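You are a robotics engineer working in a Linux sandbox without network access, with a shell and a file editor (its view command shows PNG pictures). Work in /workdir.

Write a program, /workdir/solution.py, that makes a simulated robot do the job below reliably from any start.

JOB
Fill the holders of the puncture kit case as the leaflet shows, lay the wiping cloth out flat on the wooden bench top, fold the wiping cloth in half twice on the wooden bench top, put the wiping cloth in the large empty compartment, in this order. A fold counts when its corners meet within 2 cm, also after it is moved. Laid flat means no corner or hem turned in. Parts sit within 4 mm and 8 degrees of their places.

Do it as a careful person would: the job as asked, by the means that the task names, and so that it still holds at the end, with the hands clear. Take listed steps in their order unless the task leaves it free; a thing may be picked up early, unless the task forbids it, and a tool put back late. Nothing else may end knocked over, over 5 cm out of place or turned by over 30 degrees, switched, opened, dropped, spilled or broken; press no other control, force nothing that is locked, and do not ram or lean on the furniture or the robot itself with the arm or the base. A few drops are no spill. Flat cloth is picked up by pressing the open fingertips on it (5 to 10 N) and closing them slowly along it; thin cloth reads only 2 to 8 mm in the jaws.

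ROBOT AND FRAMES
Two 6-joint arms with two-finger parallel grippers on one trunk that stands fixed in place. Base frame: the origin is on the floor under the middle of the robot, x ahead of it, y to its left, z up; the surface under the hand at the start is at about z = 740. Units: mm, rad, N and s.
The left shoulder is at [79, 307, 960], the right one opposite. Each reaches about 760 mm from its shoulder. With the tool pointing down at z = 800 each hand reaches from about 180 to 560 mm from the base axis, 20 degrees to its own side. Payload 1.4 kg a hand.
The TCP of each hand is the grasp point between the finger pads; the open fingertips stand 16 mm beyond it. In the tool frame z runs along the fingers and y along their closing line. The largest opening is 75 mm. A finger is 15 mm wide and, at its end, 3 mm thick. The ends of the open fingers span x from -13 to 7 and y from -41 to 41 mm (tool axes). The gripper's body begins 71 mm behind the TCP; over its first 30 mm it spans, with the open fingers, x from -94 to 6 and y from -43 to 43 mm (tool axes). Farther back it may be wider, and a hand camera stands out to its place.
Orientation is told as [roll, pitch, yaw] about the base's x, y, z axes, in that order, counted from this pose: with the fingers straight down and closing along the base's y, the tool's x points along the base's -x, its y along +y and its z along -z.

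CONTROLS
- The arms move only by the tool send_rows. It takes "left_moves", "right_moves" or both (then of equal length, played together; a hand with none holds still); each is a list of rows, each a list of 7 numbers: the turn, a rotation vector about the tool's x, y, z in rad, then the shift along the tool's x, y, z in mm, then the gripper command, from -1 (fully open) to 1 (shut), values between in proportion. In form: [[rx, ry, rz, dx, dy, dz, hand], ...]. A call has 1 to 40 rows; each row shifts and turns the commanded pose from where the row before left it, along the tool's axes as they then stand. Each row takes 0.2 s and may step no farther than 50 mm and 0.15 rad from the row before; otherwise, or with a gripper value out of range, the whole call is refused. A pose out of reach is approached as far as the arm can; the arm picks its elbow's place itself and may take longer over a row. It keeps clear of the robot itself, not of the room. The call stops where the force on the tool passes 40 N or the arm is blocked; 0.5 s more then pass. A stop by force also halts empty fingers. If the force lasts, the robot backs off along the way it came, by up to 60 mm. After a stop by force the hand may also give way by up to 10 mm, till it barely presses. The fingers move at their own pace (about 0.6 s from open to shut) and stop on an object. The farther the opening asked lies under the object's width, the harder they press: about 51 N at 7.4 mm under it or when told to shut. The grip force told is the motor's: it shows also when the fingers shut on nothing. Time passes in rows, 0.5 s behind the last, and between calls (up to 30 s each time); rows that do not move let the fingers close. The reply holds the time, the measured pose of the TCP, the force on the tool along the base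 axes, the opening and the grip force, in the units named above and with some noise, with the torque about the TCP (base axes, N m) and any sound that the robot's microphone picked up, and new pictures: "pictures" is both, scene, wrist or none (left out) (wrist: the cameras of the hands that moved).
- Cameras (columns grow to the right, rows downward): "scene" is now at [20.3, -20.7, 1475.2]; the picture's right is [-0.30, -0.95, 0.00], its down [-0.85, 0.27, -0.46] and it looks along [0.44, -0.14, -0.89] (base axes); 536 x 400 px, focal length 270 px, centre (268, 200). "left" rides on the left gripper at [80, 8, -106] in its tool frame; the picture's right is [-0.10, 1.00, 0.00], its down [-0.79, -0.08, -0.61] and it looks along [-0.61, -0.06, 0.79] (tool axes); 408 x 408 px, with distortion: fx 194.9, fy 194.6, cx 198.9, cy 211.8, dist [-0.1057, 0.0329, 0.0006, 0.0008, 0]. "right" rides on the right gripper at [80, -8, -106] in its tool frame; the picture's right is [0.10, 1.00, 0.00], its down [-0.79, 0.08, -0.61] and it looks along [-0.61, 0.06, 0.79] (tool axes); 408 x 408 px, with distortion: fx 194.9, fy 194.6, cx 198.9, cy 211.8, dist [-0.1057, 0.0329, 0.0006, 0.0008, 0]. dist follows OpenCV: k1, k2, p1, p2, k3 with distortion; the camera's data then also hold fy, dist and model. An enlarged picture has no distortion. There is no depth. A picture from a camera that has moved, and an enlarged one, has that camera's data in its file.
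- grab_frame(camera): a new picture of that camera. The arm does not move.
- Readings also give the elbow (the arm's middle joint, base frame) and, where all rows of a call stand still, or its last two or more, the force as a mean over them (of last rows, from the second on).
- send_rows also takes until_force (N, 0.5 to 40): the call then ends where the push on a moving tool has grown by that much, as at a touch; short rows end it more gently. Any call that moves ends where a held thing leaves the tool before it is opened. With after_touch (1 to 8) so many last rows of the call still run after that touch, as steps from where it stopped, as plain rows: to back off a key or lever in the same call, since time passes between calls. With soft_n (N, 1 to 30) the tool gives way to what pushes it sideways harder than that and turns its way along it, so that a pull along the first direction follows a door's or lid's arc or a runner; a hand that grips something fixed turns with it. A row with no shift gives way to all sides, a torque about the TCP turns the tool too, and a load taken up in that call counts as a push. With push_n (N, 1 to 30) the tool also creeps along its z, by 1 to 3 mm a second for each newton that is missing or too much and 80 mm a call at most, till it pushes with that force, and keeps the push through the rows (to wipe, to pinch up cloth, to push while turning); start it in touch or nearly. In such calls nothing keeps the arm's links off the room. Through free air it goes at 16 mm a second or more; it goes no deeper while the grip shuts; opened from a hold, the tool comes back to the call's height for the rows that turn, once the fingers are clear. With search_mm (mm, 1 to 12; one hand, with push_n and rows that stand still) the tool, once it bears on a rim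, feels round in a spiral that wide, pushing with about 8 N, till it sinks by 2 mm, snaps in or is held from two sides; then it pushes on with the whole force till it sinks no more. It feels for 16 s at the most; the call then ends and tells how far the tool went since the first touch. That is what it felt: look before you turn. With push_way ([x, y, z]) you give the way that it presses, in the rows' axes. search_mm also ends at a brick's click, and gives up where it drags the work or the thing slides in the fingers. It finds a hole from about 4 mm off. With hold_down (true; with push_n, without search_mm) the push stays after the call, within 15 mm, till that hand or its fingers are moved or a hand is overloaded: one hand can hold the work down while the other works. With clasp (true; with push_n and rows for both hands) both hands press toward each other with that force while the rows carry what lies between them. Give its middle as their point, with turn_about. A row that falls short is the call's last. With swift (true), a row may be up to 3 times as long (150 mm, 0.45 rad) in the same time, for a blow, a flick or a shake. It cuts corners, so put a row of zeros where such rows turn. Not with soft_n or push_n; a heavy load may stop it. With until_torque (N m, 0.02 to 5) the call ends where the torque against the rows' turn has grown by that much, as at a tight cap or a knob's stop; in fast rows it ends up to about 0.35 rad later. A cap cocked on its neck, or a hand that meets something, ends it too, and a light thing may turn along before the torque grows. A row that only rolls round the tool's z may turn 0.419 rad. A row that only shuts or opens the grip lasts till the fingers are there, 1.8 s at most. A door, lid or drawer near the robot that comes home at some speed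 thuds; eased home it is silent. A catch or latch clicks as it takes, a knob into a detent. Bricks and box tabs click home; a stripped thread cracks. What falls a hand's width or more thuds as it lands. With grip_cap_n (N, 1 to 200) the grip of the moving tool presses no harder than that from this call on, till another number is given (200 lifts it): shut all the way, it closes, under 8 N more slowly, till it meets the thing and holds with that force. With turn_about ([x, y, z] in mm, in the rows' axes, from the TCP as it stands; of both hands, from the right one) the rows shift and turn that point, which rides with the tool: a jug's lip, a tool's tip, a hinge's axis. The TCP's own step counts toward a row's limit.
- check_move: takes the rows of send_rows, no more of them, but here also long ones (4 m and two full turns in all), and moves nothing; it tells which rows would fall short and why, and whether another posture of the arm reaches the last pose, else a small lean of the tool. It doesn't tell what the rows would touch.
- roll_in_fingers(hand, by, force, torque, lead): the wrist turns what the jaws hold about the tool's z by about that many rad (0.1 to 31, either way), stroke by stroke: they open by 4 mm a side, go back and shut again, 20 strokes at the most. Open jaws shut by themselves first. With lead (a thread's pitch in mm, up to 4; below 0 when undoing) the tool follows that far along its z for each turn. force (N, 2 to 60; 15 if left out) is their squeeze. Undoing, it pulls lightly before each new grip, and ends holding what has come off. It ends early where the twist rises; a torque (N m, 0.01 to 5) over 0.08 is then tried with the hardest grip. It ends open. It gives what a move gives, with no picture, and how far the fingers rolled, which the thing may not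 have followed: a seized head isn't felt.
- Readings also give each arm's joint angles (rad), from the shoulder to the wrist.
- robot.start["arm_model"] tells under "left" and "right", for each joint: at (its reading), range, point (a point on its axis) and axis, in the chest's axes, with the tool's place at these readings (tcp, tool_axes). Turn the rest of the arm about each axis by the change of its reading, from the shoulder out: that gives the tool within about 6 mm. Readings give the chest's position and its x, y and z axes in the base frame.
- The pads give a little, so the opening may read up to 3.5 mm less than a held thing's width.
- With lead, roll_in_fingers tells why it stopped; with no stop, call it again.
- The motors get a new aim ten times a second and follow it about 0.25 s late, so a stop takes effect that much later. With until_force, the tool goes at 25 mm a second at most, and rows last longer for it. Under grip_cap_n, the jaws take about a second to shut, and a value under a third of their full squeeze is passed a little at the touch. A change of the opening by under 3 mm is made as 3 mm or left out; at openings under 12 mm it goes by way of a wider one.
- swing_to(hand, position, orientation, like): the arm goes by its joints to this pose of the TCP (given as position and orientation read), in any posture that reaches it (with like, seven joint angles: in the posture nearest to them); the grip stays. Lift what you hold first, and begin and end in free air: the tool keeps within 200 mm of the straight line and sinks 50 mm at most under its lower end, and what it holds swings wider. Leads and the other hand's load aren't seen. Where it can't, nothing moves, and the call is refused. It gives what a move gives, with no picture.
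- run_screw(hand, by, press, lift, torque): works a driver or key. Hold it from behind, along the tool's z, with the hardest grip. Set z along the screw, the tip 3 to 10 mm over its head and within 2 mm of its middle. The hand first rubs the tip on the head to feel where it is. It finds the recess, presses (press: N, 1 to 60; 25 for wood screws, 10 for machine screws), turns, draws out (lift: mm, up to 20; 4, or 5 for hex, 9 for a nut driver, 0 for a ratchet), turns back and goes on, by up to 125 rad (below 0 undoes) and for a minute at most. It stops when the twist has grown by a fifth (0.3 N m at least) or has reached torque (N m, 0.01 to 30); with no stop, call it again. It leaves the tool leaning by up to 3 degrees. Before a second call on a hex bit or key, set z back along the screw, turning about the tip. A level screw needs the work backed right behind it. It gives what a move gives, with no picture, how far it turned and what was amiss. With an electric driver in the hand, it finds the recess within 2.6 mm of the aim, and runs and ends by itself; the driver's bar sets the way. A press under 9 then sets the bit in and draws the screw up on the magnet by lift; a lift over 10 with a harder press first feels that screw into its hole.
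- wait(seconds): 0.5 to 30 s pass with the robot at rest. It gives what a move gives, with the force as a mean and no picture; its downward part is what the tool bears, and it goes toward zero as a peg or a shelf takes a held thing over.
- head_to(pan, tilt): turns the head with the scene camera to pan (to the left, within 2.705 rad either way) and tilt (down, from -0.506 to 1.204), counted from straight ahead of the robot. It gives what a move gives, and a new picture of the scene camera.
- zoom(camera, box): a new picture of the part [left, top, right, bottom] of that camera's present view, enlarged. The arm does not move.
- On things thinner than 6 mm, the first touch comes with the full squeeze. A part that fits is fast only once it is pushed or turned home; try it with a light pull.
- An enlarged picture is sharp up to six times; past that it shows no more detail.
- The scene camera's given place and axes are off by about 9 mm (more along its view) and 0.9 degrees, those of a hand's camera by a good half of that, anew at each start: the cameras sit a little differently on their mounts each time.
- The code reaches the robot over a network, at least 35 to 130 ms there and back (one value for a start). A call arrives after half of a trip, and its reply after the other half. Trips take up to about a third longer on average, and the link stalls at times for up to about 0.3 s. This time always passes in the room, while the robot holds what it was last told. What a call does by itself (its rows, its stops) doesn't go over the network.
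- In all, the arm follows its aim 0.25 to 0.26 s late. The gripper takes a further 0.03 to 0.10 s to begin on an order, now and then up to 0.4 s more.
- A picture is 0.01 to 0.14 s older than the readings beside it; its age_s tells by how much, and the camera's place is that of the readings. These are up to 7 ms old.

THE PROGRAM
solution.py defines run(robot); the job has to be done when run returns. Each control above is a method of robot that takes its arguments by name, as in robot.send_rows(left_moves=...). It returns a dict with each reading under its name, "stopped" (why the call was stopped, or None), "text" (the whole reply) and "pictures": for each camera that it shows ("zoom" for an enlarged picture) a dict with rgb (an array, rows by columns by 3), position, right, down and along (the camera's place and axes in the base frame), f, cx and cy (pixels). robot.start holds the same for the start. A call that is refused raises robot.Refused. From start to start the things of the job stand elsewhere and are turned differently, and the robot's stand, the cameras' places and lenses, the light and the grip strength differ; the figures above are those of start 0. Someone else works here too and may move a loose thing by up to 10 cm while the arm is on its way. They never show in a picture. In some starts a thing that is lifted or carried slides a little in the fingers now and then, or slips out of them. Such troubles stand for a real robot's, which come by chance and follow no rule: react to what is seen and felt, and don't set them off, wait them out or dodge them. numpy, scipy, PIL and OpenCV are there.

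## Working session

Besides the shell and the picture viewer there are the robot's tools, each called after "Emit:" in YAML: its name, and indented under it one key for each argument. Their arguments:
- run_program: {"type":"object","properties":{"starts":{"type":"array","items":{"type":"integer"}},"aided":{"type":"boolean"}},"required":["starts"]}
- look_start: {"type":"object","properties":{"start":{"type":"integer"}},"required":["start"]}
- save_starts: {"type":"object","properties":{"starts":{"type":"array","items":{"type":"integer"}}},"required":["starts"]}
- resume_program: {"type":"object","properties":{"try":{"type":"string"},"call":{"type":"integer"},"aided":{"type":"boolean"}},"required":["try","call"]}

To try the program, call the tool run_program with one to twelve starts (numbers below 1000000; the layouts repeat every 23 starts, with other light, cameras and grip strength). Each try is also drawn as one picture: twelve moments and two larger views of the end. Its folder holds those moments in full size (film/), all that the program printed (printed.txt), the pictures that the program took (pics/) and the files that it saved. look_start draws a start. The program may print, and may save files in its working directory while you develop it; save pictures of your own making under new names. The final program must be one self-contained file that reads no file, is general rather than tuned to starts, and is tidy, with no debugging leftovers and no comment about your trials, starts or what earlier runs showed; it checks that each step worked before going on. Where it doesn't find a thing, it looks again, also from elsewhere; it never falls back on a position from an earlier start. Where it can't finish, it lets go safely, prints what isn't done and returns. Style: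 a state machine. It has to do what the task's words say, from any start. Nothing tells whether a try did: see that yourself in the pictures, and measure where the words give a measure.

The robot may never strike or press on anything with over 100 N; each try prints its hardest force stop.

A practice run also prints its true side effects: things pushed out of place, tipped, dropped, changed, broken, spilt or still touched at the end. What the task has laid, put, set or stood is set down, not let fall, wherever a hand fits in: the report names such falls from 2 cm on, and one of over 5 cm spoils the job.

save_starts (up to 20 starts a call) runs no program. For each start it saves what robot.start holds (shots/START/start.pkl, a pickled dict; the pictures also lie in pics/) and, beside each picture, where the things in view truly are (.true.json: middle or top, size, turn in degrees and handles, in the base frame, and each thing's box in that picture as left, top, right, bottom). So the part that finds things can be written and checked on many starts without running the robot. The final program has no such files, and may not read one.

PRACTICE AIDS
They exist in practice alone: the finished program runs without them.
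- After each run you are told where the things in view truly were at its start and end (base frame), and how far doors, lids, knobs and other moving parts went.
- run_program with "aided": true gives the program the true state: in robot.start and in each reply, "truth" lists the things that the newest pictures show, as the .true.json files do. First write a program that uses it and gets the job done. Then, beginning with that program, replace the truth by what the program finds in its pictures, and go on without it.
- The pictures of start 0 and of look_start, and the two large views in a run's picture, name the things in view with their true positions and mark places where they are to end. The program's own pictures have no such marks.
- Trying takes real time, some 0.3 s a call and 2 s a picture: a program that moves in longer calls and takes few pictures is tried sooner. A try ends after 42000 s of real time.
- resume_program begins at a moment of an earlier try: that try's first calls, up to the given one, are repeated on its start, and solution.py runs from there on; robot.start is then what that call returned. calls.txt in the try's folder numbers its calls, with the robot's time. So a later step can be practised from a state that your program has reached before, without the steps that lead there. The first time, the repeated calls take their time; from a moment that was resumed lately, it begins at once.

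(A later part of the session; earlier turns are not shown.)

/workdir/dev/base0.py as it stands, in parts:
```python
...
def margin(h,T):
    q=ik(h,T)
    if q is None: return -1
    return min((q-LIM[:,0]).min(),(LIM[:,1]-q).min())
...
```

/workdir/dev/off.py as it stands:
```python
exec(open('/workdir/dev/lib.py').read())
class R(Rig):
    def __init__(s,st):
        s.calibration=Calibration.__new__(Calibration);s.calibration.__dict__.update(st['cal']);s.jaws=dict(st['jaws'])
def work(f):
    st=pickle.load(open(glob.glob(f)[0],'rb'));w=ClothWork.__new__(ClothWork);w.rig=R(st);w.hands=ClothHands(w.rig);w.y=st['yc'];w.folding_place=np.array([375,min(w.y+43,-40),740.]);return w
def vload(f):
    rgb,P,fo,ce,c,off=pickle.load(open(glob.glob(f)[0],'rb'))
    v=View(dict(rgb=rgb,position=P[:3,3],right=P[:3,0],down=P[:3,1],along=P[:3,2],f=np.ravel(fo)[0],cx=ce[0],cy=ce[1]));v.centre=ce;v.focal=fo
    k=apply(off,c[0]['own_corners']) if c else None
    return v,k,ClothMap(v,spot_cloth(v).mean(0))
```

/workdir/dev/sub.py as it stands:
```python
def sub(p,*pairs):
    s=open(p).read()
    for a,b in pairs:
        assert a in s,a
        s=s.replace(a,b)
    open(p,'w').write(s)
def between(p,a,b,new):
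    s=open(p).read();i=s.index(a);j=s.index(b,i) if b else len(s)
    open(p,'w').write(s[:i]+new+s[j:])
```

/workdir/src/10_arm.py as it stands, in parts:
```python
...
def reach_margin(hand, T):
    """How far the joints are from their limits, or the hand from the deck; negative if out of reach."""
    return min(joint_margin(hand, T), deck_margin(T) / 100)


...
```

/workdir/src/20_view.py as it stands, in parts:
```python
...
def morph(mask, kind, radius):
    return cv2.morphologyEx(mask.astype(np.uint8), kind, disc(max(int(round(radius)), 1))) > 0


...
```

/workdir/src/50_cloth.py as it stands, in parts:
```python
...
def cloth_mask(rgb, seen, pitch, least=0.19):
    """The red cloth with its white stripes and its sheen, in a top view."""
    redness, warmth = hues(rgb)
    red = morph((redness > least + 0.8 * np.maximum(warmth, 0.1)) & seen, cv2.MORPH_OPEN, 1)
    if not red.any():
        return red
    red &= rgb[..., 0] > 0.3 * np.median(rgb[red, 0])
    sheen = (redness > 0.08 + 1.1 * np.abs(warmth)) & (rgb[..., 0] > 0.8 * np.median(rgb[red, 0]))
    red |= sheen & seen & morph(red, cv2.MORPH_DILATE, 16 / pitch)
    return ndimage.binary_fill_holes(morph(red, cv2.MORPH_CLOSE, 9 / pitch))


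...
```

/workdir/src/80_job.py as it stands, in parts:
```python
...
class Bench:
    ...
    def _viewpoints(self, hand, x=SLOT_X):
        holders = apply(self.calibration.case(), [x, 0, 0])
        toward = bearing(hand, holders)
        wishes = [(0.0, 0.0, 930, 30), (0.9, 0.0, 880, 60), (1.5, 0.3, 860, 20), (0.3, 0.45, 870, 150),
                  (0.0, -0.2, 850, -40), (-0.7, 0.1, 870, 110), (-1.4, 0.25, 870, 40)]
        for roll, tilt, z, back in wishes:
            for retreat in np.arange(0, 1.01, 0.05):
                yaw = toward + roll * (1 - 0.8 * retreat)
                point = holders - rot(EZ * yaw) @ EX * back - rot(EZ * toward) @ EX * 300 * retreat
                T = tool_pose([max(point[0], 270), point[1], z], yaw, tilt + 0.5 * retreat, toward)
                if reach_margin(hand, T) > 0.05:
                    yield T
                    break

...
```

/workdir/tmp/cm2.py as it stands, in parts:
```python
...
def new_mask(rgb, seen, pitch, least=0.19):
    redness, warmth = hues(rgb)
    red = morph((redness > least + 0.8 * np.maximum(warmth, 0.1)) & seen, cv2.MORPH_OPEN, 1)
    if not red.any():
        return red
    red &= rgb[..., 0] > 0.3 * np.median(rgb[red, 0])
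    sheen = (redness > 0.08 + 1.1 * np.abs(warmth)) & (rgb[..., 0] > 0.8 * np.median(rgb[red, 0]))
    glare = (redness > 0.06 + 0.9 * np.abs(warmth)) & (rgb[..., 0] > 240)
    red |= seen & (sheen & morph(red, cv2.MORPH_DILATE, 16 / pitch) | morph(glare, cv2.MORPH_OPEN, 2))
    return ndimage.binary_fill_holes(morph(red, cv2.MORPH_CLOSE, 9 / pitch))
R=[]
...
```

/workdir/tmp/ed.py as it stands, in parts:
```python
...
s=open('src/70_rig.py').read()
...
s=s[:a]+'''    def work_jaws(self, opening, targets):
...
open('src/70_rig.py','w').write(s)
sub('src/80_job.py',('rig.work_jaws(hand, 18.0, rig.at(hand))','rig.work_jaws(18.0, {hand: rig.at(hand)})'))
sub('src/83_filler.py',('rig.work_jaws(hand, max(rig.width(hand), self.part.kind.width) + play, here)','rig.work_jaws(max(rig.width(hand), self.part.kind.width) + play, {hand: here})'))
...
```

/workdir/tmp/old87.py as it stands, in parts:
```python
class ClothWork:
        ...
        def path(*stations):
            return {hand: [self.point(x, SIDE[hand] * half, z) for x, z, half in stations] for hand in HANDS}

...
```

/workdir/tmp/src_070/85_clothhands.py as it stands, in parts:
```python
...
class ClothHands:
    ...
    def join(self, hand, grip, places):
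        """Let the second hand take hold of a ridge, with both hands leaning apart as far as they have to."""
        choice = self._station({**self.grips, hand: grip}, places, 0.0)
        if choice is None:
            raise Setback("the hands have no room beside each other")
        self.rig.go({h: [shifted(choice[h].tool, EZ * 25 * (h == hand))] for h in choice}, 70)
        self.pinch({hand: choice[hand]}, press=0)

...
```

View /workdir/tmp/m.png

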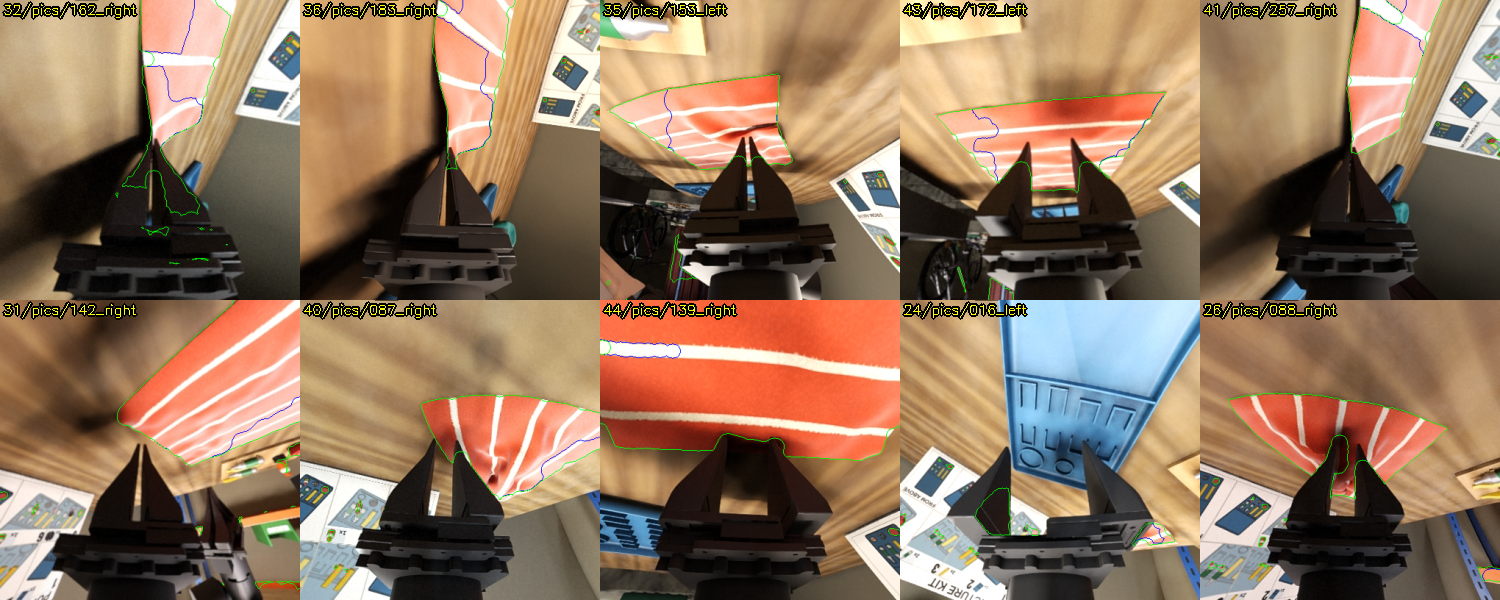

